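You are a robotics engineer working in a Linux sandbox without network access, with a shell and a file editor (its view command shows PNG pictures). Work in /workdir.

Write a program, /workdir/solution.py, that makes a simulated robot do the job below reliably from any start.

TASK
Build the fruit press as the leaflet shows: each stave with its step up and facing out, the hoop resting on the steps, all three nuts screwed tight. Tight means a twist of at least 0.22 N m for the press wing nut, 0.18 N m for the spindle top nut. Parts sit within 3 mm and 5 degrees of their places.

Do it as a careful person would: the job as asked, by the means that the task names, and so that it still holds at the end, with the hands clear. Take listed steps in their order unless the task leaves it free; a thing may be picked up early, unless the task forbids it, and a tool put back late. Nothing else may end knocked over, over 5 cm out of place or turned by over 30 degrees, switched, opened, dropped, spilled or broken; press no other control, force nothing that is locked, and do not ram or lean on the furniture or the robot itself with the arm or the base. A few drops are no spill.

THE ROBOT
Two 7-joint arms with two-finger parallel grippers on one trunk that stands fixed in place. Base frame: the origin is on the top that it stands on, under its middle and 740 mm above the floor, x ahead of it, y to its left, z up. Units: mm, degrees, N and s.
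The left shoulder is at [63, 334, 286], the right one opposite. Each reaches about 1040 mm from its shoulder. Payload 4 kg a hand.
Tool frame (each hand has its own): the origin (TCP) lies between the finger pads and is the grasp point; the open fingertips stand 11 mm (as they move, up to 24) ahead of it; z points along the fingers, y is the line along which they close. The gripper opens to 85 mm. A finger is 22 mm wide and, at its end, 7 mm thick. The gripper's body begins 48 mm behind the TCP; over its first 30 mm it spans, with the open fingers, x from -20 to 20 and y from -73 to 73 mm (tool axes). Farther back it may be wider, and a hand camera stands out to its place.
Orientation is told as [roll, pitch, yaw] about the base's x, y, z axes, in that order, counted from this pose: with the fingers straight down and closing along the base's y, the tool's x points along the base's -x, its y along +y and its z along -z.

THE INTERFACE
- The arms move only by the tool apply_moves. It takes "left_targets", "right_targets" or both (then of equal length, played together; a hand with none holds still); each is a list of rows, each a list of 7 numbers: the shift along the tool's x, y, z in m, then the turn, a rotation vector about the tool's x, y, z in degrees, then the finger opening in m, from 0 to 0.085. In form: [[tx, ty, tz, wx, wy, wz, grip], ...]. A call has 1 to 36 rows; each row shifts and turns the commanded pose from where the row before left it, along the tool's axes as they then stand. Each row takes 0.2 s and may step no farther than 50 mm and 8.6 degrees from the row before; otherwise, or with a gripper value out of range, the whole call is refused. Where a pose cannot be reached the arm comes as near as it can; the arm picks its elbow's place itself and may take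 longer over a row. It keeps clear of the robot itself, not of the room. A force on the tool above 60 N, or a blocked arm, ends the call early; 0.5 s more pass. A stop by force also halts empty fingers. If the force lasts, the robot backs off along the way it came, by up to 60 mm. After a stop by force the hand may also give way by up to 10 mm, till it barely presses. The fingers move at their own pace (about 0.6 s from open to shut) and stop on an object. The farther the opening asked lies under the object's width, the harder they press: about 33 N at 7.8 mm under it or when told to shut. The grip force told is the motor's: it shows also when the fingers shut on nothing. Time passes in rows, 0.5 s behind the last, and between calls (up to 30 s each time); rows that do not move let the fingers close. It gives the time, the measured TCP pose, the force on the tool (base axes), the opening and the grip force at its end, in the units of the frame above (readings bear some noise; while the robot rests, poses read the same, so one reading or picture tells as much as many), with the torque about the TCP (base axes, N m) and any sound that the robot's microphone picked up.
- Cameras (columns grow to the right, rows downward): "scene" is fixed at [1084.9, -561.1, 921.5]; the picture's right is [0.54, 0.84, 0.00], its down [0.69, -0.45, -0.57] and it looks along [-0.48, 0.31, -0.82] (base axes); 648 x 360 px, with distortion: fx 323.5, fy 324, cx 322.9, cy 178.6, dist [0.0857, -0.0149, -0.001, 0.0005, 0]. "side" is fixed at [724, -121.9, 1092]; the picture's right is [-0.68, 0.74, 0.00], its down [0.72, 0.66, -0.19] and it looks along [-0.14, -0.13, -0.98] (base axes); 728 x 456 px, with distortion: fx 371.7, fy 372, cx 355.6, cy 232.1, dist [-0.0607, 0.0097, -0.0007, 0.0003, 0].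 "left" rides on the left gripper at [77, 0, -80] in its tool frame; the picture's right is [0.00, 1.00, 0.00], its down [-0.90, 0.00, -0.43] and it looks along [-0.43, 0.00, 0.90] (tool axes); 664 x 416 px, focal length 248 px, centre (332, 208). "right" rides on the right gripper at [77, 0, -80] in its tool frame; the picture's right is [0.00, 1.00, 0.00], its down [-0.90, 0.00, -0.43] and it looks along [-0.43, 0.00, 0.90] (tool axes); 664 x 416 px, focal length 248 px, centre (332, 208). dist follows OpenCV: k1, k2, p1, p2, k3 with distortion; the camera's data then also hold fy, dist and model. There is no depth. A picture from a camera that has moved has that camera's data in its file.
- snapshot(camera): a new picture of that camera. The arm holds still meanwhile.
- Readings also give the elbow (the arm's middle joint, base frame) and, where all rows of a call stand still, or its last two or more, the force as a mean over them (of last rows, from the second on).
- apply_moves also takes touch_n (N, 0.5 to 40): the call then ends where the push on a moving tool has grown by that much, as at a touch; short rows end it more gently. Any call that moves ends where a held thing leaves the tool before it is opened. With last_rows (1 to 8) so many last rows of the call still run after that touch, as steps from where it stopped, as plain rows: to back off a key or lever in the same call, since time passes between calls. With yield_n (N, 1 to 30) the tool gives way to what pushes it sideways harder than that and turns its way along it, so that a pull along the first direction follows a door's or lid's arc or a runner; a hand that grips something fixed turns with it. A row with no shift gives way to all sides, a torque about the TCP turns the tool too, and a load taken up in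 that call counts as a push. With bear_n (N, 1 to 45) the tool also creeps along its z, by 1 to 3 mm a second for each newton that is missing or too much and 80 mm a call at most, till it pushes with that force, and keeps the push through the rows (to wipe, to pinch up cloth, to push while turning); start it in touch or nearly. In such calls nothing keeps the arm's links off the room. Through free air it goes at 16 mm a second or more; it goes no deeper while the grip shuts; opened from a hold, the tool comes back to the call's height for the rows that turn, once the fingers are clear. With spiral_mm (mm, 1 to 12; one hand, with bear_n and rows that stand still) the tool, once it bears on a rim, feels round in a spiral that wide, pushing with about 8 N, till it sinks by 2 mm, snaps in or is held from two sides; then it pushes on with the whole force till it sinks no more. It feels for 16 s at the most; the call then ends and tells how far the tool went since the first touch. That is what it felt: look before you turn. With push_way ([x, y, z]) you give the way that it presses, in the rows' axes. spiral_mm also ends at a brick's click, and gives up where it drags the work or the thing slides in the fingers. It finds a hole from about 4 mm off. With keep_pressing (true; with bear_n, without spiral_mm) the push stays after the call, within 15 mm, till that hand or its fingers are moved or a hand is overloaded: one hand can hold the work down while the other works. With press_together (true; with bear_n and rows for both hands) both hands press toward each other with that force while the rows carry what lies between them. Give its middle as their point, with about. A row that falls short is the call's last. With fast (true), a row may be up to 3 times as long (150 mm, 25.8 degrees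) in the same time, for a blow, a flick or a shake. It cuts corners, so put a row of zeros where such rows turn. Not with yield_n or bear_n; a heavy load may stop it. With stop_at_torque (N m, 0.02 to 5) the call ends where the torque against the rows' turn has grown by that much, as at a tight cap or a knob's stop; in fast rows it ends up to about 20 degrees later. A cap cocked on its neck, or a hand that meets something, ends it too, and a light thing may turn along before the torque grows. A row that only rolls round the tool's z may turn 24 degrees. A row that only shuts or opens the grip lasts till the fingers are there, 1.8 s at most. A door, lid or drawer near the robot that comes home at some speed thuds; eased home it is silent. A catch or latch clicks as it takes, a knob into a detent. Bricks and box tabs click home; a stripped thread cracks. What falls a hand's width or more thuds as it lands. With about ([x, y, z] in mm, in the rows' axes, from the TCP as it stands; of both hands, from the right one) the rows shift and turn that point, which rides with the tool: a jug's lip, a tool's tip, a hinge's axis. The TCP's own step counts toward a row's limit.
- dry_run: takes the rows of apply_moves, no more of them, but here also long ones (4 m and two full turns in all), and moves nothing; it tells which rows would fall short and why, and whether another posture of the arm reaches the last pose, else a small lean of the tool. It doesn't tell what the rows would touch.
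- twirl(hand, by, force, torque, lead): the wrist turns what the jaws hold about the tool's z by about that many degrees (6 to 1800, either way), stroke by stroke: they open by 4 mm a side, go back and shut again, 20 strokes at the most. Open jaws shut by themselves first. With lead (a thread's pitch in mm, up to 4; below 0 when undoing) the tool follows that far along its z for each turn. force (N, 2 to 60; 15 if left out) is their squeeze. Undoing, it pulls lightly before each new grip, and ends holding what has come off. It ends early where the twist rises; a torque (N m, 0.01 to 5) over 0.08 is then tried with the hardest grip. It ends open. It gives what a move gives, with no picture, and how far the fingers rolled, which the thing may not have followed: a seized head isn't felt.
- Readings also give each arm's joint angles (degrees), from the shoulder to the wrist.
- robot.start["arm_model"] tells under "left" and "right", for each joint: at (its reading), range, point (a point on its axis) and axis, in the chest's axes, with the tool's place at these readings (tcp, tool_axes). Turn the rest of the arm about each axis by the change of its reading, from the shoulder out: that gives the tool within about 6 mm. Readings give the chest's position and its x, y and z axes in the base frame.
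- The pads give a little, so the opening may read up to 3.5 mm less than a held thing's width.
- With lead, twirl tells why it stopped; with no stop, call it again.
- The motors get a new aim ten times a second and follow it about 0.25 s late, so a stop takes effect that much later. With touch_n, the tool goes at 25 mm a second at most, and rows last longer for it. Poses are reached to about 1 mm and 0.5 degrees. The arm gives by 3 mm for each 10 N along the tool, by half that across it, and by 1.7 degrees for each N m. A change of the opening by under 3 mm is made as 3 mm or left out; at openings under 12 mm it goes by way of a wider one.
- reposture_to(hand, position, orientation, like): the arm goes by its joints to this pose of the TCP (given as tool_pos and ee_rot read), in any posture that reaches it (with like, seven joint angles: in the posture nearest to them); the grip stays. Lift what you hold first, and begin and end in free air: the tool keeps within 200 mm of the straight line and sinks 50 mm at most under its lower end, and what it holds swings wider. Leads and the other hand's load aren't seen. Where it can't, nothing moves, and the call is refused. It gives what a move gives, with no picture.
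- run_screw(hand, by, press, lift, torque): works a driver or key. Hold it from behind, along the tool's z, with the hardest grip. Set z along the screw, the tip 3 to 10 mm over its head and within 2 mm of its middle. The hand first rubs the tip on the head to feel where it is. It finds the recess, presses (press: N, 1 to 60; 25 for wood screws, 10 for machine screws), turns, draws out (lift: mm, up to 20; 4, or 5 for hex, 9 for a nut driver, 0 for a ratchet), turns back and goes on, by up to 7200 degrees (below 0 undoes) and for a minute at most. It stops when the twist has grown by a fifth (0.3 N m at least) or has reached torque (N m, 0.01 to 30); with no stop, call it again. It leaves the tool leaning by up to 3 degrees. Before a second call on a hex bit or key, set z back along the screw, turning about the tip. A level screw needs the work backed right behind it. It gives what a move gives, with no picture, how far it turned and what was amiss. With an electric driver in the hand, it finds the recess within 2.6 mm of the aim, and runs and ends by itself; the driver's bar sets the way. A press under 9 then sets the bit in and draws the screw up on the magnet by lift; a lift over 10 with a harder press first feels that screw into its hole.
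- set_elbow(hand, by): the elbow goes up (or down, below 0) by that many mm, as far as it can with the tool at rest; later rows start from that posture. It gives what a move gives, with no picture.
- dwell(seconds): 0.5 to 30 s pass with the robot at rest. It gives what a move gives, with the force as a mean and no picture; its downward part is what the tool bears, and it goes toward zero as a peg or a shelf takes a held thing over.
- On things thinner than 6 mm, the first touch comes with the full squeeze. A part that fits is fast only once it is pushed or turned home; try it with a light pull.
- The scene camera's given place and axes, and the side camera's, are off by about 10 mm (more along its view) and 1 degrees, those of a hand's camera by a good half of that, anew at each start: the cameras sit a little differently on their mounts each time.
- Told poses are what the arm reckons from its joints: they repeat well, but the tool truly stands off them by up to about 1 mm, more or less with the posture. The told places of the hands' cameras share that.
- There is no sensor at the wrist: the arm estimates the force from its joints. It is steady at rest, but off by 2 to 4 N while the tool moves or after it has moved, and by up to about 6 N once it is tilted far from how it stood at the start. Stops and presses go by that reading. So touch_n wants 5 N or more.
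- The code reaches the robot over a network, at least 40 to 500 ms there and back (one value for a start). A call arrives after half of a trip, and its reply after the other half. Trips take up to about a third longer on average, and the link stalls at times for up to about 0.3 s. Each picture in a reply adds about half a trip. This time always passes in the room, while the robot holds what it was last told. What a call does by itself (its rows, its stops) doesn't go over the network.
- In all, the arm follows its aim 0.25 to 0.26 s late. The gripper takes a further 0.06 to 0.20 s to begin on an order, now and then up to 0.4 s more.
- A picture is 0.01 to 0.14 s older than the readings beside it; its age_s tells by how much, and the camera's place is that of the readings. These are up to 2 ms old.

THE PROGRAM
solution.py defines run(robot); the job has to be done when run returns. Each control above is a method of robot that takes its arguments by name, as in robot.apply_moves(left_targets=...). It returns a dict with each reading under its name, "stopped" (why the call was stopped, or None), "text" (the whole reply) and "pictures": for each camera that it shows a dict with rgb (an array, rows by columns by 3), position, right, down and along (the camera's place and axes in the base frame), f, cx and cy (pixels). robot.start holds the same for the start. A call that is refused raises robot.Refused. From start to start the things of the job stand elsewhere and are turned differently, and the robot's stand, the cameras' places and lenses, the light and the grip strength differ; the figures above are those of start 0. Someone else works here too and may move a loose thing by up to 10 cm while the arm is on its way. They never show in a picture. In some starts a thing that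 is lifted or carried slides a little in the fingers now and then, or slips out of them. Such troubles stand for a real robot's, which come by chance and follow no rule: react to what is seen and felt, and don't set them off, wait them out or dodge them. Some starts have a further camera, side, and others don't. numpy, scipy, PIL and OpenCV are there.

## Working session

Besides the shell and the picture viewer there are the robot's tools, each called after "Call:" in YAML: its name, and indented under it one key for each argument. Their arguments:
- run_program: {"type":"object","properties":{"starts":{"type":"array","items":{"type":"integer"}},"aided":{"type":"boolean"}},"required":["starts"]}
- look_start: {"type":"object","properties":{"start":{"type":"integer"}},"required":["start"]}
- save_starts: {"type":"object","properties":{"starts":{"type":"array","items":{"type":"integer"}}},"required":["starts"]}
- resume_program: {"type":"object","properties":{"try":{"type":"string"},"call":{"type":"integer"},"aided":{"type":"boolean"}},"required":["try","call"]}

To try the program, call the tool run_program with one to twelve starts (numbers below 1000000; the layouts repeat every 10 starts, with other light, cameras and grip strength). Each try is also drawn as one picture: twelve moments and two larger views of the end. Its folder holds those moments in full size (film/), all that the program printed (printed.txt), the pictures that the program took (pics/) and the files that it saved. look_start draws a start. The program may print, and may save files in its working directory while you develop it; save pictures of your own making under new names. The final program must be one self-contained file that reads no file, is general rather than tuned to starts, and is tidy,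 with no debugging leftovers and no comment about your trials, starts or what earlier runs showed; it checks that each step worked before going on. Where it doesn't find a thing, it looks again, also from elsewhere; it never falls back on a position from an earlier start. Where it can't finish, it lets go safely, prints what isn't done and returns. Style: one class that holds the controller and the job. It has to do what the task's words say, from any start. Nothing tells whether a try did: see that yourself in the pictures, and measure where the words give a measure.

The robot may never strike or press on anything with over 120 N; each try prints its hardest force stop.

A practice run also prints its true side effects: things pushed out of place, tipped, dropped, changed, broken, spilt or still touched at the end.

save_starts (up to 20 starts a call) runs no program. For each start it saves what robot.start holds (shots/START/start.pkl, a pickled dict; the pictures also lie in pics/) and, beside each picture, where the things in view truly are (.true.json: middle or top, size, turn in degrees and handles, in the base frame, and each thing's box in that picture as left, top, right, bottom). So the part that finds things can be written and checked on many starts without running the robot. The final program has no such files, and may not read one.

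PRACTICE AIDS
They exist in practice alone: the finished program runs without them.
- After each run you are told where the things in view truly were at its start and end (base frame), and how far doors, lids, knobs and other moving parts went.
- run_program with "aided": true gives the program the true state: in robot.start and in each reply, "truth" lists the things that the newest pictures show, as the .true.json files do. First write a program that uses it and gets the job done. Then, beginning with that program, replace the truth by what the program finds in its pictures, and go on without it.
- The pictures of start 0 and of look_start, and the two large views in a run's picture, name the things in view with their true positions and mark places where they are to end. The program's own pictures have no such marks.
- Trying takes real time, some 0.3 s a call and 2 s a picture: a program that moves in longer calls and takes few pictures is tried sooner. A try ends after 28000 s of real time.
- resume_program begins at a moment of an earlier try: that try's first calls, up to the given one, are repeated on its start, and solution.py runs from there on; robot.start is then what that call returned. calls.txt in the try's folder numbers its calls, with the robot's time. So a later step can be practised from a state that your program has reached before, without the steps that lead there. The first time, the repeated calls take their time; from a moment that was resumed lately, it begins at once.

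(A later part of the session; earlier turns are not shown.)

```bash
cd /workdir && cat harness.py && cat exp/s1.py exp/e5.py exp/e9.py exp/e10.py exp/e11.py
```

```text
# ---------------------------------------------------------------- dev harness
import json, pickle, time, os, sys
np.set_printoptions(precision=1, suppress=True, linewidth=200)
MR=shift(-2.9,3.15,-3.25)@turn([0.04,0.6,0.55]); ML=shift(2.1,-1.43,-1.29)@turn([0.55,-0.64,-0.22])
def show(T): return f'{np.round(T[:3,3],2).tolist()} rpy {np.round(Rotation.from_matrix(T[:3,:3]).as_euler("xyz",degrees=True),2).tolist()}'
class Dev(FruitPress):
    n = 0; nv = 0
    def call(self, control, **k):
        r = super().call(control, **k); self.n += 1
        if control != 'snapshot':
            extra = [l for l in r['text'].split('\n') if l and not l.startswith(('left_', 'right_', 'clock', 'chest')) and 'joints allow' not in l and not l.startswith(('hardest','stops so'))]
            o = {a: (len(b) if 'targets' in a else b) for a, b in k.items() if a not in ('like','hand')}
            R = self.reading
            print(f"#{self.n} t{r.get('clock')} {control[:5]} {self.hand[0]}", list(o.values())[:1] if len(o)==1 else o, 'at', R('tool_pos'), R('ee_rot'), 'err', self.tool()[:3,3]-self.aim[:3,3], 'F', R('wrist_force'), 'T', R('ft_torque').tolist(), 'gap', R('finger_gap'), R('finger_force'), 'J', R('joint angles').round().astype(int), *(['\n      >>', extra] if extra else []), flush=True)
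        else:
            c = k['camera']; P = r['pictures'][c]; name = f'v{self.nv:03d}'; self.nv += 1
            cv2.imwrite(name + '.png', P['rgb'][:, :, ::-1])
            d = {k: (v.tolist() if hasattr(v, 'tolist') else v) for k, v in P.items() if k != 'rgb'}
            d['state'] = {k: v for k, v in self.readings.items() if k.startswith(('left_', 'right_'))}
            d['truth'] = r.get('truth'); d['hand'] = c; d['mount'] = self.mounts.get(c, np.eye(4)).tolist()
            d['things'] = [(t.name, t.pose.tolist()) for t in self.things if t.pose is not None]
            json.dump(d, open(name + '.json', 'w')); self.truth = r.get('truth')
            print(f'#{self.n} snap {name}', flush=True)
        return r
    def take(self, part, grip, lift):
        if type(self.robot).__name__ == 'Fake': self.robot.width = grip.width
        return super().take(part, grip, lift)
    def true(self, word):
        return [(t['centre'], t['yaw'], t['tilt']) for t in (self.truth or []) if word in t['name']]
    def add(self, name, s, pose):
        t = Record(name=name, shape=s, pose=pose); self.things.append(t); return t
    def world0(self):
        self.mounts = {'right': MR, 'left': ML}
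        rack = shift(265, -225)
        self.base = self.add('base', make_base(), shift(557.5, -175.5) @ turn(Z, 4.7))
        self.rack = self.add('rack', make_rack(), rack)
        self.mat = self.add('mat', make_mat(), shift(845, -235) @ turn(Z, 3))
        self.leaflet = self.add('leaflet', make_leaflet(), shift(811, -37.5) @ turn(Z, 3.7))
        self.ring = self.put(ring_part(), shift(827.2, -163.5, 8) @ turn(Z, 2.9))
        self.staves = [self.put(stave_part(), rack @ s) for s in RACK_SLOTS]
        self.hoop = self.put(hoop_part(), shift(776, -316, 8))
        self.plunger = self.put(plunger_part(), shift(931, -268, 8))
        self.beam = self.put(beam_part(), rack @ RACK_BEAM)
        self.bar = self.put(bar_part(), shift(265, -335, 18))
        self.top_nut = self.put(top_nut_part(), shift(969.5, -357, 8))
        self.nuts = [self.put(wing_nut_part(), grounded(make_wing_nut(), T)) for T in pickle.load(open('/workdir/nuts0.pkl','rb'))]
    def put(self, part, pose): part.pose = pose; self.things.append(part); return part
    def note(self, thing, r):
        d = inverse(thing.pose) @ r.pose
        print(f'      fit {thing.name} share {r.share:.2f} n {r.count} moved {np.round((r.pose-thing.pose)[:3,3],2).tolist()} {np.round(rotation_vector(r.pose @ inverse(thing.pose)),2).tolist()} -> {show(r.pose)}')
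    def save(self, label, **more):
        pickle.dump(dict(poses=[t.pose for t in self.things], in_hand=[getattr(t,'in_hand',None) for t in self.things], held=[t is self.held for t in self.things], aims=self.aims, openings=self.openings, hand=self.hand, mounts=self.mounts, n=self.n, more=more), open(f'at{self.n}.pkl', 'wb'))
        print(f'==== {label}: call {self.n}, real {time.time()-T0:.0f} s', flush=True)
    def restore(self, run, n):
        import glob
        d = pickle.load(open(glob.glob(f'/workdir/runs/{run:03d}_*/at{n}.pkl')[0], 'rb'))
        for t, p, i, h in zip(self.things, d['poses'], d['in_hand'], d['held']):
            t.pose = p; t.in_hand = i
            if h: self.held = t
        self.aims, self.openings, self.hand, self.mounts, self.n = d['aims'], d['openings'], d['hand'], d['mounts'], d['n']
        if type(self.robot).__name__ == 'Fake': self.robot.jump(self.aims); self.readings = self.robot.reply()
        return d['more']
    def camera_at(self, eye, target, yaw):
        cam = frame(eye, np.array(target, float) - eye, heading(yaw + 90))
        return cam @ inverse(CAMERA)
def pose(x, y, z, yaw, az=0, tilt=0):
    return shift(x, y, z) @ turn(heading(az - 90), tilt) @ turn(Z, yaw) @ DOWN
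T0=time.time()
import builtins, warnings; warnings.simplefilter("ignore")
LOG=open('log.txt','w')
def print(*a,**k):
    k.pop('flush',None); builtins.print(*a,file=LOG,flush=True,**k)
    if os.getcwd().startswith('/tmp/fake'): builtins.print(*a,**k)
def bring(d, part, goals_of, lift, above, first_touch, targets, do_lower=True):
    """dev version of the transfer"""
    for leg in range(4):
        t=time.time(); m=d.plan(part, goals_of(), lift); print('PLAN',part.name,m.hand,'final',m.final,'score',round(m.score,1),'grip',show(m.grip.pose@DOWN),'tool',show(m.source@m.grip.pose@DOWN),'->',show(m.target@m.grip.pose@DOWN),f'{time.time()-t:.1f}s')
        d.change_to(m.hand); part.pose=m.source
        twin=inverse(goals_of()[m.where])@m.target if m.final else None
        at=part.pose@m.grip.pose
        d.travel(within_reach(d.arms[d.hand],(shift(z=55)@at)[None],NEAREST,FARTHEST)[0],m.grip.opening,[at]); v=d.look()
        round_=len(part.twins)>10
        d.refit(part,[v],(3,3,.2,1,1,0 if round_ else 3),axes=shift(*part.pose[:3,3]))
        if not d.take(part,m.grip,LIFT): print('TAKE FAILED'); d.look(); return None
        v=d.look()
        if d.refit(part,[v],(1,.5,.4,1,2,1),axes=d.tool()): part.in_hand=inverse(d.tool())@part.pose
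        d.save('taken')
        if not m.final:
            d.travel(d.carry_to(shift(z=LIFT)@m.target),then=[d.carry_to(m.target)]); v=d.look()
            if d.refit(part,[v],(1,.5,.4,1,2,1),axes=d.tool()): part.in_hand=inverse(d.tool())@part.pose
            d.slide(d.carry_to(shift(z=-3)@m.target),touch_n=6); print('   SET',show(part.pose))
            d.let_go(m.grip.opening,LIFT); part.pose=m.target
            if m.target[2,2]>.8: part.pose=grounded(part.shape,level(m.target))
            if part.name=='wing nut' and type(d.robot).__name__!='Fake':
                c=place(part.pose,(0,0,10)); vs=[d.peek(c,150,ignore=[part])]; vs.append(d.peek(c,150,vs,[part]))
                z0=lowest(part.shape,part.pose); rs=search(part.shape,[grounded(part.shape,shift(*c)@R@shift(z=-10),z0) for R in attitudes(20)],grid(12,3),vs,2,(3,3,2,10,10,10),d.others(part))
                print([round(r.share,2) for r in rs],show(rs[0].pose),lowest(part.shape,rs[0].pose)); part.pose=grounded(part.shape,rs[0].pose) if z0<3 else rs[0].pose
            else: d.refit(part,[d.look()],(3,3,.2,2,2,3),axes=shift(*part.pose[:3,3]))
            d.save('staged')
            continue
        goal=goals_of()[m.where]@twin
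        d.travel(d.carry_to(shift(z=lift)@goal),then=[d.carry_to(goal)])
        d.slide(d.carry_to(shift(z=above)@goal)); v=d.look()
        for t in targets: d.refit(t,[v],(1,1,0,0,0,.5))
        if d.refit(part,[v],(1,.5,.4,1,2,1),axes=d.tool()): part.in_hand=inverse(d.tool())@part.pose
        goal=goals_of()[m.where]@twin
        d.save('above',goal=goal,grip=m.grip)
        if not do_lower: return goal,m.grip
        ok=d.lower(goal,first_touch); print('   LOWERED',ok,show(inverse(goal)@part.pose))
        if not ok: d.look(); return None
        d.let_go(m.grip.opening,45); part.pose=goal; v=d.look(); d.refit(part,[v],(1,1,1,1,1,0),axes=level(goal)); print(d.true(part.name)); d.save('done '+part.name)
        return goal,m.grip
def overview_poses(arm):
    side = -np.sign(arm.points[1, 1])
    poses = []
    for azimuth, radius, roll, slant in ((-5, 430, 80, 0), (25, 560, 0, 20), (55, 470, 80, 0), (55, 480, -70, 0), (20, 400, 0, -15), (-5, 450, -70, 0)):
        out = heading(side * azimuth)
        eye = arm.points[1] * (1, 1, 0) + radius * out + 490 * Z
        camera = frame(eye, -Z + np.tan(np.radians(slant)) * out, heading(side * (azimuth + roll) - 90))
        poses.append(camera @ inverse(CAMERA))
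    return within_reach(arm, np.array(poses), 300, 700)
def run(robot):
    d=Dev(robot); d.truth=robot.start.get('truth'); truth={}
    def learn():
        for t in d.truth or []: truth[(t['name'],round(t['centre'][0]/20),round(t['centre'][1]/20))]=t
    if type(robot).__name__=='Fake':
        import glob; d.truth=sum([(lambda j:j if isinstance(j,list) else j['things'])(json.load(open(f))) for f in glob.glob(f'/workdir/shots/{sys.argv[1]}/pics/*.true.json')],[])
    learn()
    roof=d.add('unseen',bulk(box(1400,2400,0,290,x=850)),np.eye(4))
    for h in HANDS:
        d.hand=h; d.slide(within_reach(d.arms[h],(shift(z=400-d.aim[2,3])@d.aim)[None],300,700)[0],speed=240)
    d.travel(d.rest_pose('left')); d.hand='right'
    def high():
        for i,T in enumerate(overview_poses(d.arms[d.hand])):
            try: d.travel(T)
            except RuntimeError as e: print('SKIP',i,e); continue
            d.look(); learn()
            if i==4: d.set_fingers(12); d.look(); d.set_fingers(85)
    high()
    get=lambda w:[t for t in truth.values() if w in t['name']]
    at=lambda t:shift(*t['centre'][:2])@turn(Z,t['yaw'])
    B=at(get('base')[0])@shift(0,10.5); R=at(get('beam')[0])@shift(0,-107)
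    d.things=[t for t in d.things if t is not roof]
    d.add('base',bulk(box(230,200,0,205)),B); d.add('rack',bulk(box(280,290,0,142)),R); d.add('far',bulk(box(420,330,0,110)),R@shift(590,-20))
    d.add('leaflet',bulk(box(520,260,0,275)),R@shift(546,270))
    def mid(points):
        for p,n,reach in points:
            vs=[]
            for k in range(n):
                try: vs.append(d.peek(p,reach,vs,d.things[1:]))
                except RuntimeError as e: print('SKIP',e)
    far=np.mean([t['centre'] for t in get('hoop')+get('plunger')+get('ring')],axis=0)*(1,1,0)
    B_layout=B[1,3]>0
    mid([(place(R,(0,-40,10)),3,300),(place(B,(0,-40,30)),2,330)]+([] if B_layout else [(far,2,300)]))
    d.things.append(roof); d.slide(within_reach(d.arms['right'],(shift(z=max(0,400-d.aim[2,3]))@d.aim)[None],300,700)[0],speed=240)
    d.change_to('left'); d.call('snapshot',camera='scene')
    if B_layout or int(robot.start['left_tool_pos'][0]*10)%3==0:
        high(); d.things=[t for t in d.things if t is not roof]
        mid([(place(B,(0,-40,30)),2,330)]+([(far,2,300)] if B_layout else []))
    print('TRUTH',json.dumps(list(truth.values()))); json.dump(list(truth.values()),open('truth.json','w')); print('real',time.time()-T0)
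from scipy.optimize import linear_sum_assignment
def run(robot):
    d=Dev(robot); d.world0(); d.openings['right']=34; d.n=36
    if type(robot).__name__=='Fake':
        d.aims={'left':pose(330,380,400,60),'right':shift(529.8,-132.1,260.2)@turn(Z,-139.7)@turn(Y,-19.6)@DOWN}; robot.jump(d.aims); d.readings=robot.reply()
    d.ring.pose=d.base.pose@shift(z=PAN_FLOOR)
    order=(18,90,162,54,126,198,270,342,234,306)
    picks=np.array([d.rate_grips('right',s,[s.pose],30)[0] for s in d.staves])
    keep=[s.pose for s in d.staves]; sets=[]
    for s,a in zip(d.staves,order):
        s.pose=d.ring.pose@slot_pose(a); sets.append(d.rate_grips('right',s,[s.pose],95)[0])
    for s,p in zip(d.staves,keep): s.pose=p
    both=np.array(sets)[:,None]+picks[None]; best=both.max(2); print(best)
    for slot,k in zip(*linear_sum_assignment(np.exp(-np.maximum(best,-30)/2))):
            s=d.staves[k]; angle=order[slot]; grip=s.grips[int(both[slot,k].argmax())]
            print('stave',s.pose[:2,3],'slot',angle,'grip',show(grip.pose@DOWN),best[slot,k])
            d.travel(shift(z=55)@s.pose@grip.pose,grip.opening); v=d.look()
            d.refit(s,[v],(2,2,0,.5,.5,1))
            if not d.take(s,grip,30): return
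            goal=d.ring.pose@slot_pose(angle)
            d.travel(d.carry_to(shift(z=110)@goal),then=[d.carry_to(goal)])
            d.slide(d.carry_to(shift(z=27)@goal)); v=d.look()
            d.refit(d.ring,[v],(1,1,0,0,0,1))
            if d.refit(s,[v],(1.5,.7,.5,.5,1,.5),axes=d.tool()): s.in_hand=inverse(d.tool())@s.pose
            goal=d.ring.pose@slot_pose(angle)
            ok=d.lower(goal,17); print('   LOWERED',ok,show(inverse(goal)@s.pose))
            if not ok: return
            d.let_go(grip.opening,45); s.pose=goal
            d.save('stave')

    if not bring(d,d.hoop,lambda:[d.ring.pose@shift(z=STAVE_STEP)],95,24,14,[d.ring]): return
    if not bring(d,d.plunger,lambda:[d.ring.pose],185,122,114,[d.hoop]): return
    if not bring(d,d.beam,lambda:[d.base.pose@shift(z=POST_SHOULDER)],55,44,36,[d.base]): return
def run(robot):
    d=Dev(robot); d.world0(); d.restore(12,31)
    d.beam.pose=d.base.pose@shift(z=POST_SHOULDER)
    for nut,x in zip(d.nuts[:1],(-POST_X,POST_X)):
        r=bring(d,nut,lambda:[d.base.pose@shift(x,0,POST_SHOULDER+BEAM_HEIGHT)@T for T in spun(30,180)],45,30,17,[d.base],False)
        if not r: return
        goal,grip=r
        d.slide(d.carry_to(shift(z=21)@goal)); d.slide(d.carry_to(goal),touch_n=6,speed=20); print('NUT AT',show(inverse(goal)@nut.pose)); d.save('touch')
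        def height():
            v=d.look(); rs=[fit(nut.shape,goal@shift(z=z)@turn(Z,a),[v],(.5,.5,2,1,1,8),(3,2,1.5),d.others(nut)) for z in (0,3,6) for a in range(0,180,15)]
            r=max(rs,key=lambda r:r.share); print('   HEIGHT',round(r.share,2),show(inverse(goal)@r.pose)); return inverse(goal)@r.pose
        d.held=None
        def roll(a,step,**o): return d.play(np.array([d.aim@turn(Z,b) for b in np.linspace(0,a,int(np.ceil(abs(a)/step))+1)[1:]]),**o)
        if leeway(d.arms[d.hand],track(d.arms[d.hand],d.reading('joint angles'),[d.aim@turn(Z,a) for a in range(10,181,10)])).min()<2:
            d.set_fingers(grip.opening); roll(-180,23); d.squeeze(42)
        h=7
        for i in range(20):
            if h>1.5: ok=roll(180,23,stop_at_torque=.35)
            else:
                for k in range(12):
                    ok=roll(15,3,stop_at_torque=.3)
                    if not ok or abs(d.reading('ft_torque')[2])>.6: ok=False; break
            if not ok: break
            d.play([d.aim],grip.opening); d.play([shift(z=-.625)@d.aim]); roll(-180,23)
            h=height()[2,3]; d.squeeze(42)
        d.call('dwell',seconds=1); d.set_fingers(grip.opening); height(); d.save('tight')
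        for t in (.2,.35):
            d.call('twirl',hand=d.hand,by=60,force=30,lead=1.25,torque=t); d.aims[d.hand]=d.tool(); d.openings[d.hand]=float(d.reading('finger_gap')); height()
        d.slide(shift(z=40)@d.aim); nut.pose=goal@height(); d.save('turned')
    top=lambda z:[d.beam.pose@shift(z=z)]
    r=bring(d,d.bar,lambda:top(SQUARE_FOOT),45,32,26,[d.beam])
    if not r: return
    nut=d.top_nut
    r=bring(d,nut,lambda:top(SQUARE_FOOT+BAR_HEIGHT),45,24,14,[d.bar],False)
    if not r: return
    goal,grip=r
    d.slide(d.carry_to(shift(z=17)@goal)); d.slide(d.carry_to(goal),touch_n=6,speed=20); print('NUT AT',show(inverse(goal)@nut.pose)); d.save('touch')
    d.held=None
    for by in (720,1800,1800):
        r=d.call('twirl',hand=d.hand,by=by,force=20,lead=1.25,torque=.28); d.aims[d.hand]=d.tool(); d.openings[d.hand]=float(d.reading('finger_gap'))
        v=d.look(); r=max([fit(nut.shape,goal@shift(z=z),[v],(.5,.5,2,1,1,0),(3,2,1.5),d.others(nut)) for z in (0,3,6)],key=lambda r:r.share); print('   HEIGHT',round(r.share,2),show(inverse(goal)@r.pose))
    d.slide(shift(z=40)@d.aim); d.look()
def run(robot):
    d=Dev(robot); d.world0(); d.restore(12,31)
    d.beam.pose=d.base.pose@shift(z=POST_SHOULDER)
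    top=lambda z:[d.beam.pose@shift(z=z)]
    take0=d.take
    def take(part,grip,lift):
        for i in range(3):
            P=part.pose
            ok=take0(part,grip,lift); d.call('dwell',seconds=.5)
            if ok and d.reading('finger_force')>10: return True
            print('LOST'); d.held=None; part.pose=P; d.set_fingers(grip.opening); d.refit(part,[d.look()],(4,4,1,3,3,6),(8,5,3,2,1.5))
    d.take=take
    r=bring(d,d.bar,lambda:top(SQUARE_FOOT),45,32,26,[d.beam])
    if not r: return
    nut=d.top_nut
    r=bring(d,nut,lambda:top(SQUARE_FOOT+BAR_HEIGHT),45,24,14,[d.bar],False)
    if not r: return
    goal,grip=r
    d.slide(d.carry_to(shift(z=17)@goal)); d.slide(d.carry_to(goal),touch_n=6,speed=20); print('NUT AT',show(inverse(goal)@nut.pose)); d.save('touch')
    d.held=None
    def height():
        v=d.look(); r=max([fit(nut.shape,goal@shift(z=z),[v],(.5,.5,2,1,1,0),(3,2,1.5),d.others(nut)) for z in (0,3,6)],key=lambda r:r.share); print('   HEIGHT',round(r.share,2),show(inverse(goal)@r.pose))
    def rolled(T,a,step): return [T@turn(Z,b) for b in np.linspace(0,a,int(np.ceil(abs(a)/step))+1)[1:]]
    start=d.aim
    if leeway(d.arms[d.hand],track(d.arms[d.hand],d.reading('joint angles'),rolled(d.aim,180,10))).min()<2:
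        d.set_fingers(grip.opening); d.play(rolled(d.aim,-180,23)); d.squeeze(27); start=d.aim
    for i in range(20):
        ok=d.play(rolled(d.aim,180,15),stop_at_torque=.3)
        if not ok: break
        start=shift(z=-.625)@start; T=shift(z=-.625)@d.aim
        way=[d.aim,T,*rolled(T,-180,23)]
        if i%3==2:
            d.play(way,grip.opening); height(); d.squeeze(27)
        else: d.play([*way,way[-1]],[grip.opening]*len(way)+[16])
    d.call('dwell',seconds=1); d.set_fingers(grip.opening); height(); d.save('tight')
    for t in (.3,):
        d.call('twirl',hand=d.hand,by=90,force=30,lead=1.25,torque=t); d.aims[d.hand]=d.tool(); d.openings[d.hand]=float(d.reading('finger_gap')); height()
    d.slide(shift(z=40)@d.aim); d.look()
def run(robot):
    d=Dev(robot); d.world0(); m=d.restore(16,73); grip=m['grip']; nut=d.top_nut
    print('aim vs tool',apart(d.aim,d.tool()))
    if max(apart(d.aim,d.tool()))>1.2: d.aims[d.hand]=d.tool()
    nut.pose=d.tool()@nut.in_hand
    v=d.look(); d.refit(d.beam,[v],(2,2,0,0,0,1)); d.bar.pose=d.beam.pose@shift(z=SQUARE_FOOT)
    if d.refit(nut,[v],(1,.5,.4,1,2,1),axes=d.tool()): nut.in_hand=inverse(d.tool())@nut.pose
    goal=shift(*place(d.beam.pose,(0,0,SQUARE_FOOT+BAR_HEIGHT)))@turn(Z,bearing(nut.pose[:3,0]))
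    d.slide(d.carry_to(shift(z=17)@goal)); d.slide(d.carry_to(goal),touch_n=6,speed=20); print('NUT AT',show(inverse(goal)@nut.pose)); d.save('touch')
    for radius in (1.2,2,2.8):
        if (inverse(goal)@nut.pose)[2,3]<12: break
        pressed=shift(z=-1.5)@d.aim
        d.play([pressed]+[shift(*radius*min(1,.4+a/600)*heading(a))@pressed for a in range(0,720,40)]+[pressed])
        d.slide(d.carry_to(goal),touch_n=6,speed=20); print('NUT AT',show(inverse(goal)@nut.pose))
    d.look()
    if (inverse(goal)@nut.pose)[2,3]>12: return
    d.held=None
    def height():
        v=d.look(); r=max([fit(nut.shape,goal@shift(z=z),[v],(.5,.5,2,1,1,0),(3,2,1.5),d.others(nut)) for z in (0,3,6)],key=lambda r:r.share); print('   HEIGHT',round(r.share,2),show(inverse(goal)@r.pose))
    def rolled(T,a,step): return [T@turn(Z,b) for b in np.linspace(0,a,int(np.ceil(abs(a)/step))+1)[1:]]
    if leeway(d.arms[d.hand],track(d.arms[d.hand],d.reading('joint angles'),rolled(d.aim,180,10))).min()<2:
        print('no room')
    for i in range(16):
        ok=d.play(rolled(d.aim,180,15),stop_at_torque=.3)
        if not ok or d.reading('finger_force')<10: break
        T=shift(z=-.625)@d.aim
        way=[d.aim,T,*rolled(T,-180,23)]
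        if i%3==0:
            d.play(way,grip.opening); height(); d.squeeze(27)
        else: d.play([*way,way[-1]],[grip.opening]*len(way)+[16])
    d.call('dwell',seconds=1); d.set_fingers(grip.opening); height(); d.save('tight')
    for t in (.3,):
        d.call('twirl',hand=d.hand,by=90,force=30,lead=1.25,torque=t); d.aims[d.hand]=d.tool(); d.openings[d.hand]=float(d.reading('finger_gap')); height()
    d.slide(shift(z=40)@d.aim); d.look()
```

```bash
cd /workdir && cat dev.py t17.py t19.py t20.py fake.py lg.sh
```

```text
"""offline helpers on top of the src pieces"""
import glob, json, inspect, pickle, time
for f in sorted(glob.glob('/workdir/src/[a-d]_*.py')): exec(compile(open(f).read(),f,'exec'))
from util import sheet
np.set_printoptions(precision=2,suppress=True,linewidth=170)
MR=shift(-2.9,3.15,-3.25)@turn([0.04,0.6,0.55]); ML=shift(2.1,-1.43,-1.29)@turn([0.55,-0.64,-0.22])
def V(p,M=np.eye(4),gap=85):
    d=json.load(open(p.replace('.png','.json'))); d['rgb']=np.ascontiguousarray(cv2.imread(p)[:,:,::-1])
    v=make_view(d,M); v.name=p; v.state=d.get('state')
    if 'dist' not in d and gap is not None:
        if 'mask_fingers' in globals(): mask_fingers(v,gap)
        else:
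            for sx in (0,1):
                P=np.array([(248,245),(222,245),(170,305),(70,335),(0,400),(0,416),(332,416),(332,385),(230,385),(232,330),(252,290)])
                if sx: P[:,0]=664-P[:,0]+4
                cv2.fillPoly(v.free,[P],0)
    return v
def show(T): return f'{T[:3,3]} rpy {Rotation.from_matrix(T[:3,:3]).as_euler("xyz",degrees=True)}'
def draw(v,items,k=3,crop=True,others=(),gain=1.3,size=None):
    im=cv2.resize(np.clip(v.rgb[:,:,::-1]*gain,0,255).astype('u1'),None,fx=k,fy=k,interpolation=cv2.INTER_CUBIC); allp=[]
    for s,T in items:
        p,w=visible_edges(s,T,v.pose[:3,3],others); px=project(v,place(T,p)); px=px[in_sight(v,px)]; allp.append(px)
        for q in px: cv2.circle(im,tuple(np.round(((q+.5)*k-.5)*16).astype(int)),14,(0,255,0),-1,cv2.LINE_AA,4)
    allp=np.concatenate(allp)
    if crop and len(allp):
        a=np.maximum(allp.min(0)-8,0)*k; b=(allp.max(0)+8)*k; im=im[int(a[1]):int(b[1]),int(a[0]):int(b[0])]
    if size: f=size/max(im.shape[:2]); im=cv2.resize(im,None,fx=f,fy=f,interpolation=cv2.INTER_AREA if f<1 else cv2.INTER_CUBIC)
    return im
def fitdims(make,names,groups,spread=(5,5,0,0,0,5),rounds=(3,2,1.5,1.5,1.5),**fixed):
    """groups: list of [pose, views, others]; fits dimension parameters by coordinate search on edge agreement"""
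    P={n:p.default for n,p in inspect.signature(make).parameters.items()}; P.update(fixed)
    def score(P,sig):
        s=make(**P); t=0;n=0
        for T,views,others in groups:
            for v in views:
                p,w=visible_edges(s,T,v.pose[:3,3],others); px,nr=edge_pixels(v,place(T,p),w@T[:3,:3].T); k=in_sight(v,px)
                if k.sum()<1: continue
                o,c=find_edges(v,px[k],nr[k],2.5*sig); t+=(c**2/(c**2+16)*np.exp(-(o/sig)**2)).sum(); n+=k.sum()
        return t/n
    for step,sig in [(1.5,1.5),(.7,1),(.3,.7),(.15,.6)]:
        for g in groups: r=fit(make(**P),g[0],g[1],spread,(4,3,2,1.5),g[2]); g[0]=r.pose
        for n in names:
            best=score(P,sig)
            for d in (step,-step):
                while True:
                    Q=dict(P); Q[n]+=d; sc=score(Q,sig)
                    if sc>best: best=sc;P=Q
                    else: break
    print({n:round(P[n],2) for n in names},'score',round(best,3))
    for g in groups: print('  ',show(g[0]))
    return P
def W(run,*ii):
    """views saved by the harness"""
    out=[]
    d0=glob.glob(f'/workdir/runs/{run:03d}_*')[0] if isinstance(run,int) else '/workdir/runs/'+run
    for i in ii:
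        p=f'{d0}/v{i:03d}.png'; d=json.load(open(p[:-3]+'json'))
        v=V(p,np.array(d['mount']),d['state'][d['hand']+'_finger_gap']); v.things=[(n,np.array(T)) for n,T in d['things']]; v.truth=d['truth']; v.hand=d['hand']; out.append(v)
    return out
def thing(v,name,k=0): return [T for n,T in v.things if n==name][k]
ims=[]
def go(make,names,T,views,spread=(5,5,0,0,0,5),others=(),n=2,size=500,**kw):
    r=fit(make(**kw),T,views,spread,others=others); print(make.__name__,show(r.pose),r.share,r.count)
    g=[[r.pose,views,others]]; P=fitdims(make,names,g,spread,**kw)
    for v in views[:n]: ims.append(draw(v,[(make(**P),g[0][0])],4,size=size,others=others))
    return g[0][0]
def SV(s,h='right'):
    """calibrated survey views of run 019"""
    M=pickle.load(open('/workdir/mounts_pads.pkl','rb')).get((s,h)); out=[]
    for p in sorted(glob.glob(f'/workdir/runs/019_start{s}/v*.png')):
        d=json.load(open(p[:-3]+'json'))
        if d['hand']==h: v=V(p,M,d['state'][h+'_finger_gap']); v.hand=h; out.append(v)
    return out
def TR(s): return json.load(open(f'/workdir/runs/019_start{s}/truth.json'))
from dev import *
import warnings; warnings.simplefilter('ignore')
SH={k:f() for k,f in dict(base=make_base,ring=make_ring,stave=make_stave,hoop=make_hoop,plunger=make_plunger,beam=make_beam,bar=make_bar,rack=make_rack).items()}
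def world(s):
    T=TR(s); at=lambda t,z=0:shift(*t['centre'][:2],z)@turn(Z,t['yaw']); out={}
    for t in T:
        n=t['name']; z=t['foot_top_z'][0]
        if 'base' in n: out['base']=at(t)@shift(0,10.5)
        for k in ('ring','hoop','plunger','bar'):
            if k in n.split(): out[k]=at(t,z); out[k+'_tilt']=t['tilt']
        if 'beam' in n: out['beam']=at(t,53.6); out['rack']=at(t)@shift(0,-107)
    return out
if __name__=='__main__':
  rows={}
  for (s,h) in pickle.load(open('mounts_pads.pkl','rb')):
    w=world(s); vs=SV(s,h)
    pts={'pan':place(w['base'],grid(55,10,[30])),'plunger':place(w['plunger'],np.c_[circle(27),np.full(24,15)]),'ring':place(w['ring'],np.c_[circle(59.5),np.full(24,15)]),
         'hoop':place(w['hoop'],np.c_[circle(54),np.full(24,15)]),'stave':np.concatenate([place(w['rack']@T,[(0,0,z) for z in (30,50,70,85)]) for T in RACK_SLOTS]),
         'beam':place(w['beam'],[(x,0,8) for x in (-70,-60,-50,50,60,70)]),'collar':place(w['beam'],[(0,0,20)]),'mat':place(w['rack'],[(x,-90,8) for x in range(-120,121,20)]),
         'table':place(w['rack'],[(x,y,0) for x in range(100,260,20) for y in range(180,400,40)]),'leaflet':place(w['rack']@shift(546,187)@turn(X,-30),[(x,0,z) for x in range(-150,151,20) for z in range(40,270,20)])}
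    for k,P in pts.items():
        c=np.concatenate([sample(v.rgb,project(v,P))[in_sight(v,project(v,P))] for v in vs]).astype(float)+3
        if len(c): rows.setdefault(k,[]).append(np.percentile(np.c_[np.log(c[:,0]/c[:,1]),np.log(c[:,1]/c[:,2]),c.mean(1)],(20,50,80),axis=0))
  for k,r in rows.items():
    r=np.array(r); print(f'{k:8s}',*[f'{n} p20 {r[:,0,i].min():6.2f} med {r[:,1,i].min():6.2f}..{r[:,1,i].max():6.2f} p80 {r[:,2,i].max():6.2f} |' for i,n in enumerate(('R/G','G/B','V'))])
  print(np.array(rows['table'])[:,1]); print(np.array(rows['leaflet'])[:,1]-np.array(rows['table'])[:,1])
from t17 import *
import sys
def thing_(name,s,colour,middle,girth,rests,flat=False):
    return Record(name=name,shape=s,colour=colour,middle=np.array(middle,float),girth=girth,rests=rests,flat=flat,pose=None,radius=np.linalg.norm(np.concatenate(s.solids)[:, :2], axis=1).max())
full=join(make_rack(),moved(make_beam(),RACK_BEAM),*[moved(make_stave(),T) for T in RACK_SLOTS])
def mk():
  return [thing_('base',make_base(),'red',(0,0,30),90,spun(10),True),thing_('rack',full,'oak',(0,25,60),120,spun(8),True),
        thing_('mat',make_mat(),'blue',(0,0,8),135,spun(6,90),True),thing_('leaflet',make_leaflet(),'white',(0,76,132),150,spun(6),True),
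        thing_('ring',make_ring(),'iron',(0,0,12),62,spun(9,180)),thing_('hoop',make_hoop(),'red',(0,0,13),60,spun(360)),thing_('plunger',make_plunger(),'oak',(0,0,15),39,spun(360)),
        thing_('bar',make_bar(),'red',(0,0,6),15,[R@turn(X,a) for R in spun(10,180) for a in (0,90)]),
        thing_('top nut',make_top_nut(),'black',(0,0,10),13,[np.eye(4),turn(X,180)]+[R@turn(X,90) for R in spun(20)]),
        thing_('nut1',make_wing_nut(),'brass',(0,0,10),16,[R@turn(X,90) for R in spun(20)]+spun(20,180)),thing_('nut2',make_wing_nut(),'brass',(0,0,10),16,[R@turn(X,90) for R in spun(20)]+spun(20,180))]
if __name__=='__main__':
  res={}
  for s in map(int,sys.argv[1:]):
    vs=SV(s); vs=[vs[i] for i in (0,1,2,3,4,6)]; t=table_shade(vs); w=world(s)
    for v in vs: v.table=t
    st=pickle.load(open(f'shots/{s%10}/start.pkl','rb')); known=[Record(name='stand',shape=make_robot_stand([make_arm(st,h) for h in HANDS]),pose=np.eye(4),colour=None)]
    for th in mk():
        t0=time.time()
        c,r=((500,0),700) if th.name=='base' else (known[1].pose[:2,3],600)
        ps=sightings(th,vs,c,r,[th.middle[2]+(0 if th.flat else 6)],known); t1=time.time()
        rs=[match(th,p,th.rests,vs,[(k.shape,k.pose) for k in known]) for p in ps[:3]]
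        if not rs: print(s,th.name,'NONE'); continue
        i=int(np.argmax([r.share for r in rs])); th.pose=rs[i].pose; known.append(th)
        if th.name=='rack': known.append(Record(name='rk',shape=make_rack(),pose=th.pose,colour='blue'))
        e=''
        if th.name in w: e=f'ERR {(th.pose-w[th.name])[:3,3].round(1)} {wrap(bearing(th.pose[:3,0])-bearing(w[th.name][:3,0])):.1f}'
        print(s,th.name,len(ps),i,[round(r.share,2) for r in rs],'off',(ps[i]-place(th.pose,th.middle)).round(0),th.pose[:3,3].round(0),round(bearing(th.pose[:3,0])),'tilt',round(angle_between(th.pose[:3,2],Z)),e,f'{t1-t0:.1f}+{time.time()-t1:.1f}s',flush=True)
    pickle.dump({k.name:k.pose for k in known},open(f'/tmp/found{s}.pkl','wb'))
from t19 import *
ref=pickle.load(open('mounts_true.pkl','rb')); P=pickle.load(open('mounts_pads.pkl','rb'))
for s in range(20,30):
    vs=SV(s); vs=[vs[i] for i in (0,1,2,3,4,6)]; w=world(s); M=P[s,'right']; t0=time.time()
    things=[[make_base(),shift(2,1)@w['base']],[full,shift(2,1)@w['rack']]]
    print(s,(np.r_[M[:3,3],rotation_vector(M)]-ref[s,'right']))
    for k in range(3):
        for t in things: t[1]=fit(t[0],t[1],vs,(3,3,0,0,0,1),(3,2,1.5)).pose
        scene=join(*[moved(*t) for t in things]); rs=[]
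        for v in vs:
            pads=v.told@inverse(CAMERA)@shift(z=-7)
            r=fit(scene,np.eye(4),[v],(0,0,0,.3,.3,.3),(3,2,1.5),axes=pads); rs.append(np.r_[rotation_vector(inverse(pads)@r.pose@pads),r.share*r.count])
        rs=np.array(rs); e=np.average(rs[:,:3],axis=0,weights=rs[:,3])
        M=inverse(CAMERA)@about((0,0,-7),turn(-e))@CAMERA@M
        for v in vs: v.pose=v.told@M
        print('   ',(np.r_[M[:3,3],rotation_vector(M)]-ref[s,'right']),(things[0][1]-w['base'])[:2,3],round(time.time()-t0,1))
"""kinematics-only stand-in for the robot, to catch mistakes before a try"""
import sys, pickle, os, numpy as np
os.makedirs('/tmp/fake',exist_ok=True); os.chdir('/tmp/fake')
sys.path.insert(0,'/workdir'); import solution as S
from scipy.spatial.transform import Rotation
class Fake:
    Refused=ValueError; width=20
    def __init__(s,n):
        s.start=pickle.load(open(f'/workdir/shots/{n}/start.pkl','rb')); s.r=dict(s.start)
        s.arm={h:S.make_arm(s.start,h) for h in S.HANDS}; s.q={h:np.array(s.start[h+'_joint angles']) for h in S.HANDS}
        s.T={h:S.arm_chain(s.arm[h],s.q[h][None])[0][0] for h in S.HANDS}; s.t=0
    def reply(s,text=''):
        r=dict(s.r); r['text']=text; r['clock']=round(s.t,1); r['stopped']=None
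        for h in S.HANDS:
            T=S.arm_chain(s.arm[h],s.q[h][None])[0][0]; r[h+'_tool_pos']=T[:3,3].tolist(); r[h+'_joint angles']=s.q[h].tolist()
            r[h+'_ee_rot']=Rotation.from_matrix((T@S.DOWN)[:3,:3]).as_euler('xyz',degrees=True).tolist()
        return r
    def apply_moves(s,**k):
        for h in S.HANDS:
            rows=k.get(h+'_targets',[]); assert len(rows)<=36
            for r in rows:
                assert np.linalg.norm(r[:3])<=.05 and (np.linalg.norm(r[3:6])<=8.6 or (abs(r[5])<=24 and np.abs(r[:5]).max()<1e-6)) and 0<=r[6]<=.085,r
                s.T[h]=s.T[h]@S.shift(*np.array(r[:3])*1000)@S.turn(r[3:6]); s.q[h]=S.follow(s.arm[h],s.q[h][None],s.T[h][None],3)[0]; s.r[h+'_finger_gap']=max(r[6]*1000,s.width if r[6]*1000<s.width-3 else 0); s.r[h+'_finger_force']=33 if r[6]*1000<s.width-3 else 0; s.t+=.2
                if S.leeway(s.arm[h],s.q[h][None])[0]<0: print('   !! leeway',s.q[h])
        s.t+=.7; return s.reply()
    def set_elbow(s,hand,by): s.q[hand]=S.elbow_up(s.arm[hand],s.T[hand][None])[0]; return s.reply()
    def reposture_to(s,hand,position,orientation,like):
        s.T[hand]=S.shift(*position)@S.turn(S.Z,orientation[2])@S.turn(S.Y,orientation[1])@S.turn(S.X,orientation[0])@S.DOWN; s.q[hand]=S.follow(s.arm[hand],np.array([like]),s.T[hand][None],6)[0]; return s.reply()
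    def jump(s,aims):
        for h,T in aims.items(): s.T[h]=T; s.q[h]=S.elbow_up(s.arm[h],T[None])[0]
    def snapshot(s,camera):
        P=dict(s.start['pictures'][camera])
        if camera in S.HANDS:
            C=s.T[camera]@S.CAMERA; P.update(position=C[:3,3],right=C[:3,0],down=C[:3,1],along=C[:3,2],rgb=P['rgb']*0)
        return {'pictures':{camera:P},'text':'','stopped':None}
    def __getattr__(s,n): return lambda **k:s.reply()
if __name__=='__main__': S.run(Fake(int(sys.argv[1]) if len(sys.argv)>1 else 0))
#!/bin/bash
# lg.sh RUN [sed range]
sed -n "${2:-1,\$}p" /workdir/runs/$(printf %03d $1)_*/log.txt | sed -e 's/stopped in row \([0-9]*\).*got/touch row \1/' -e "s/{'[a-z]*_targets': //" -e 's/  */ /g' | cut -c1-${3:-200}
```

View /workdir/start0/pics/000_scene.png

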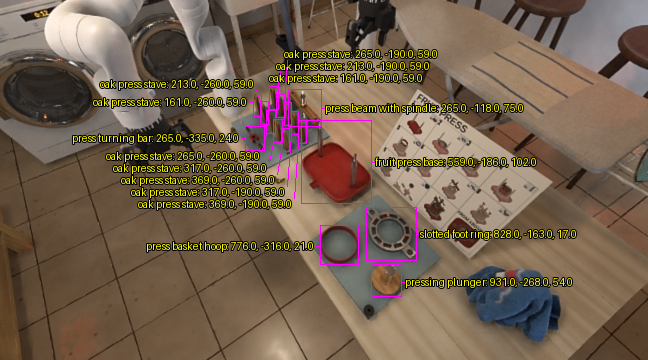

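```bash
cd /workdir && cat util.py | head -40; python - <<'E'
import cv2,glob,numpy as np
from util import sheet
ims=[cv2.imread(f'runs/019_start24/v{i:03d}.png') for i in (0,1,2,3,4,6)]
cv2.imwrite('v/a.png',np.vstack([np.hstack(ims[:2]),np.hstack(ims[2:4]),np.hstack(ims[4:])]))
E
cat runs/019_start24/truth.json | head -c 3000; sed -n 1,12p runs/019_start24/log.txt | cut -c1-260
```

```text
import cv2, numpy as np, json, pickle
def up(path,out,box=None,k=3):
    im=cv2.imread(path)
    if box: im=im[box[1]:box[3],box[0]:box[2]]
    cv2.imwrite(out,cv2.resize(im,None,fx=k,fy=k,interpolation=cv2.INTER_CUBIC))
def sheet(paths,out,cols=2,k=1.0):
    ims=[cv2.imread(p) if isinstance(p,str) else p for p in paths]
    h=max(i.shape[0] for i in ims); w=max(i.shape[1] for i in ims)
    rows=(len(ims)+cols-1)//cols
    S=np.zeros((rows*h,cols*w,3),np.uint8)
    for n,i in enumerate(ims):
        S[n//cols*h:n//cols*h+i.shape[0],n%cols*w:n%cols*w+i.shape[1]]=i
    cv2.imwrite(out,cv2.resize(S,None,fx=k,fy=k,interpolation=cv2.INTER_CUBIC if k>=1 else cv2.INTER_AREA))
def cam(path):
    return {k:(np.array(v) if isinstance(v,list) else v) for k,v in json.load(open(path.replace('.png','.json'))).items()}
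def ray(c,u,v):
    x=(u-c['cx'])/c['f']; y=(v-c['cy'])/c.get('fy',c['f'])
    if 'dist' in c:
        x,y=cv2.undistortPoints(np.array([[[x,y]]],float),np.eye(3),np.array(c['dist'],float))[0,0]
    d=x*c['right']+y*c['down']+c['along']
    return c['position'],d/np.linalg.norm(d)
def onz(c,u,v,z):
    o,d=ray(c,u,v); return o+d*(z-o[2])/d[2]
def tri(rays):
    A=np.zeros((3,3));b=np.zeros(3)
    for o,d in rays:
        M=np.eye(3)-np.outer(d,d);A+=M;b+=M@o
    return np.linalg.solve(A,b)
np.set_printoptions(precision=1,suppress=True,linewidth=160)
from scipy.spatial.transform import Rotation as Rot
X0=np.array([-2.9,3.15,-3.25,0.04,0.6,0.55])
def load(p,x=X0):
    c=cam(p); c['img']=cv2.imread(p); R=np.stack([c['right'],c['down'],c['along']],1)
    u,_,v=np.linalg.svd(R); R=u@v
    c['position']=c['position']+R@x[:3]; R=R@Rot.from_rotvec(x[3:6],degrees=True).as_matrix()
    c['R']=R; c['right'],c['down'],c['along']=R.T; c['cx']-=.5;c['cy']-=.5
    return c
def proj(c,X):
    Y=(np.asarray(X,float)-c['position'])@c['R']
    return np.stack([Y[...,0]/Y[...,2]*c['f']+c['cx'],Y[...,1]/Y[...,2]*c['f']+c['cy']],-1)
[{"name": "fruit press base", "centre": [550.0, -180.0, 102.0], "size": [223.0, 186.0, 203.0], "yaw": 0.0, "tilt": 0, "foot_top_z": [0.0, 203.0]}, {"name": "slotted foot ring", "centre": [833.0, -149.0, 17.0], "size": [191.0, 122.0, 17.0], "yaw": 2.0, "tilt": 0, "foot_top_z": [8.0, 25.0]}, {"name": "oak press stave", "centre": [165.0, -264.0, 59.0], "size": [24.0, 12.0, 102.0], "yaw": 2.0, "tilt": 0, "foot_top_z": [8.0, 110.0]}, {"name": "oak press stave", "centre": [217.0, -263.0, 59.0], "size": [24.0, 12.0, 102.0], "yaw": 2.0, "tilt": 0, "foot_top_z": [8.0, 110.0]}, {"name": "oak press stave", "centre": [269.0, -261.0, 59.0], "size": [24.0, 12.0, 102.0], "yaw":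 2.0, "tilt": 0, "foot_top_z": [8.0, 110.0]}, {"name": "oak press stave", "centre": [321.0, -260.0, 59.0], "size": [24.0, 12.0, 102.0], "yaw": 2.0, "tilt": 0, "foot_top_z": [8.0, 110.0]}, {"name": "oak press stave", "centre": [373.0, -258.0, 59.0], "size": [24.0, 12.0, 102.0], "yaw": 2.0, "tilt": 0, "foot_top_z": [8.0, 110.0]}, {"name": "oak press stave", "centre": [163.0, -194.0, 59.0], "size": [24.0, 12.0, 102.0], "yaw": 2.0, "tilt": 0, "foot_top_z": [8.0, 110.0]}, {"name": "oak press stave", "centre": [215.0, -193.0, 59.0], "size": [24.0, 12.0, 102.0], "yaw": 2.0, "tilt": 0, "foot_top_z": [8.0, 110.0]}, {"name": "oak press stave", "centre": [267.0, -191.0, 59.0], "size": [24.0, 12.0, 102.0], "yaw": 2.0, "tilt": 0, "foot_top_z": [8.0, 110.0]}, {"name": "oak press stave", "centre": [319.0, -190.0, 59.0], "size": [24.0, 12.0, 102.0], "yaw": 2.0, "tilt": 0, "foot_top_z": [8.0, 110.0]}, {"name": "oak press stave", "centre": [371.0, -188.0, 59.0], "size": [24.0, 12.0, 102.0], "yaw": 2.0, "tilt": 0, "foot_top_z": [8.0, 110.0]}, {"name": "press basket hoop", "centre": [718.0, -360.0, 18.0], "size": [112.0, 112.0, 26.0], "yaw": -107.0, "tilt": 5, "foot_top_z": [-2.0, 38.0]}, {"name": "pressing plunger", "centre": [935.0, -256.0, 54.0], "size": [79.0, 79.0, 92.0], "yaw": 2.0, "tilt": 0, "foot_top_z": [8.0, 100.0]}, {"name": "press beam with spindle", "centre": [265.0, -119.0, 75.0], "size": [196.0, 28.0, 129.0], "yaw": 2.0, "tilt": 0, "foot_top_z": [11.0, 140.0]}, {"name": "press turning bar", "centre": [249.0, -349.0, 20.0], "size": [130.0, 28.0, 12.0], "yaw": -102.0, "tilt": 23, "foot_top_z": [3.0, 38.0]}]#1 t1.3 apply r [3] at [ 441.3 -427.7  400.5] [ 0.  -0.1  0. ] err [ 0.1 -0.3  0.5] F [-1.2  0.7 -1.5] T [-0.17, -0.05, -0.02] gap 85.2 0.0 J [  25   13   53   79  -11   93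 -154]
#2 t2.1 apply l [1] at [459.1 -26.4 399.8] [0.  0.  0.1] err [ 0.   0.  -0.2] F [-3.9  0.4  0.3] T [-0.07, -0.47, -0.1] gap 85.2 0.1 J [ 44  33   6  44  -3 103 140]
#3 t5.7 apply l [11] at [330.9 380.1 399.7] [-0.2 -0.1 59.8] err [ 0.9  0.1 -0.3] F [-2.5 -2.1  1.6] T [0.5, -0.4, -0.24] gap 85.2 0.0 J [ 22  -7  28  95   3  91 126]
#4 t13.0 apply r [33] at [ 479.2 -407.1  384.7] [   0.    25.4 -104.8] err [-0.2 -0.5  0.1] F [-2.2 -0.5 -1.9] T [0.12, -0.33, -0.15] gap 85.2 0.1 J [-20  17  12  78 -28  93 107]
#5 snap v000
#6 t16.0 apply r [9] at [569.8 -96.8 378.9] [  -0.2   45.4 -154.8] err [-0.7  0.5 -0.1] F [ 0.3 -0.2 -0.8] T [-0.33, -0.2, -0.13] gap 85.2 0.1 J [ 41   6  19 104  -9  25  10]
#7 snap v001
#8 t20.0 apply r [15] at [353.3  23.8 383.7] [  0.1  25.6 -44.5] err [-1.2 -1.2 -0.9] F [ 0.2 -0.4 -2.6] T [0.26, 0.08, -0.01] gap 85.2 0.2 J [ 33  21  -2  71 -24  92 102]
#9 snap v002
#10 t24.9 apply r [20] at [299.9  66.8 384.2] [ -0.2  25.5 165. ] err [-1.8 -0.2 -0.4] F [ 0.  -0.3  0. ] T [-0.25, -0.13, 0.14] gap 85.2 0.0 J [ 89  18  20  76  19  84 -87]
#11 snap v003
#12 t27.5 apply r [8] at [ 377.7 -219.9  396.9] [   0.    10.6 -159.8] err [-0.9 -0.5 -0.4] F [-1.7  0.7 -1.6] T [-0.2, -0.28, -0.01] gap 85.2 0.0 J [ 81 -11  51  97  10  80 -10]
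```

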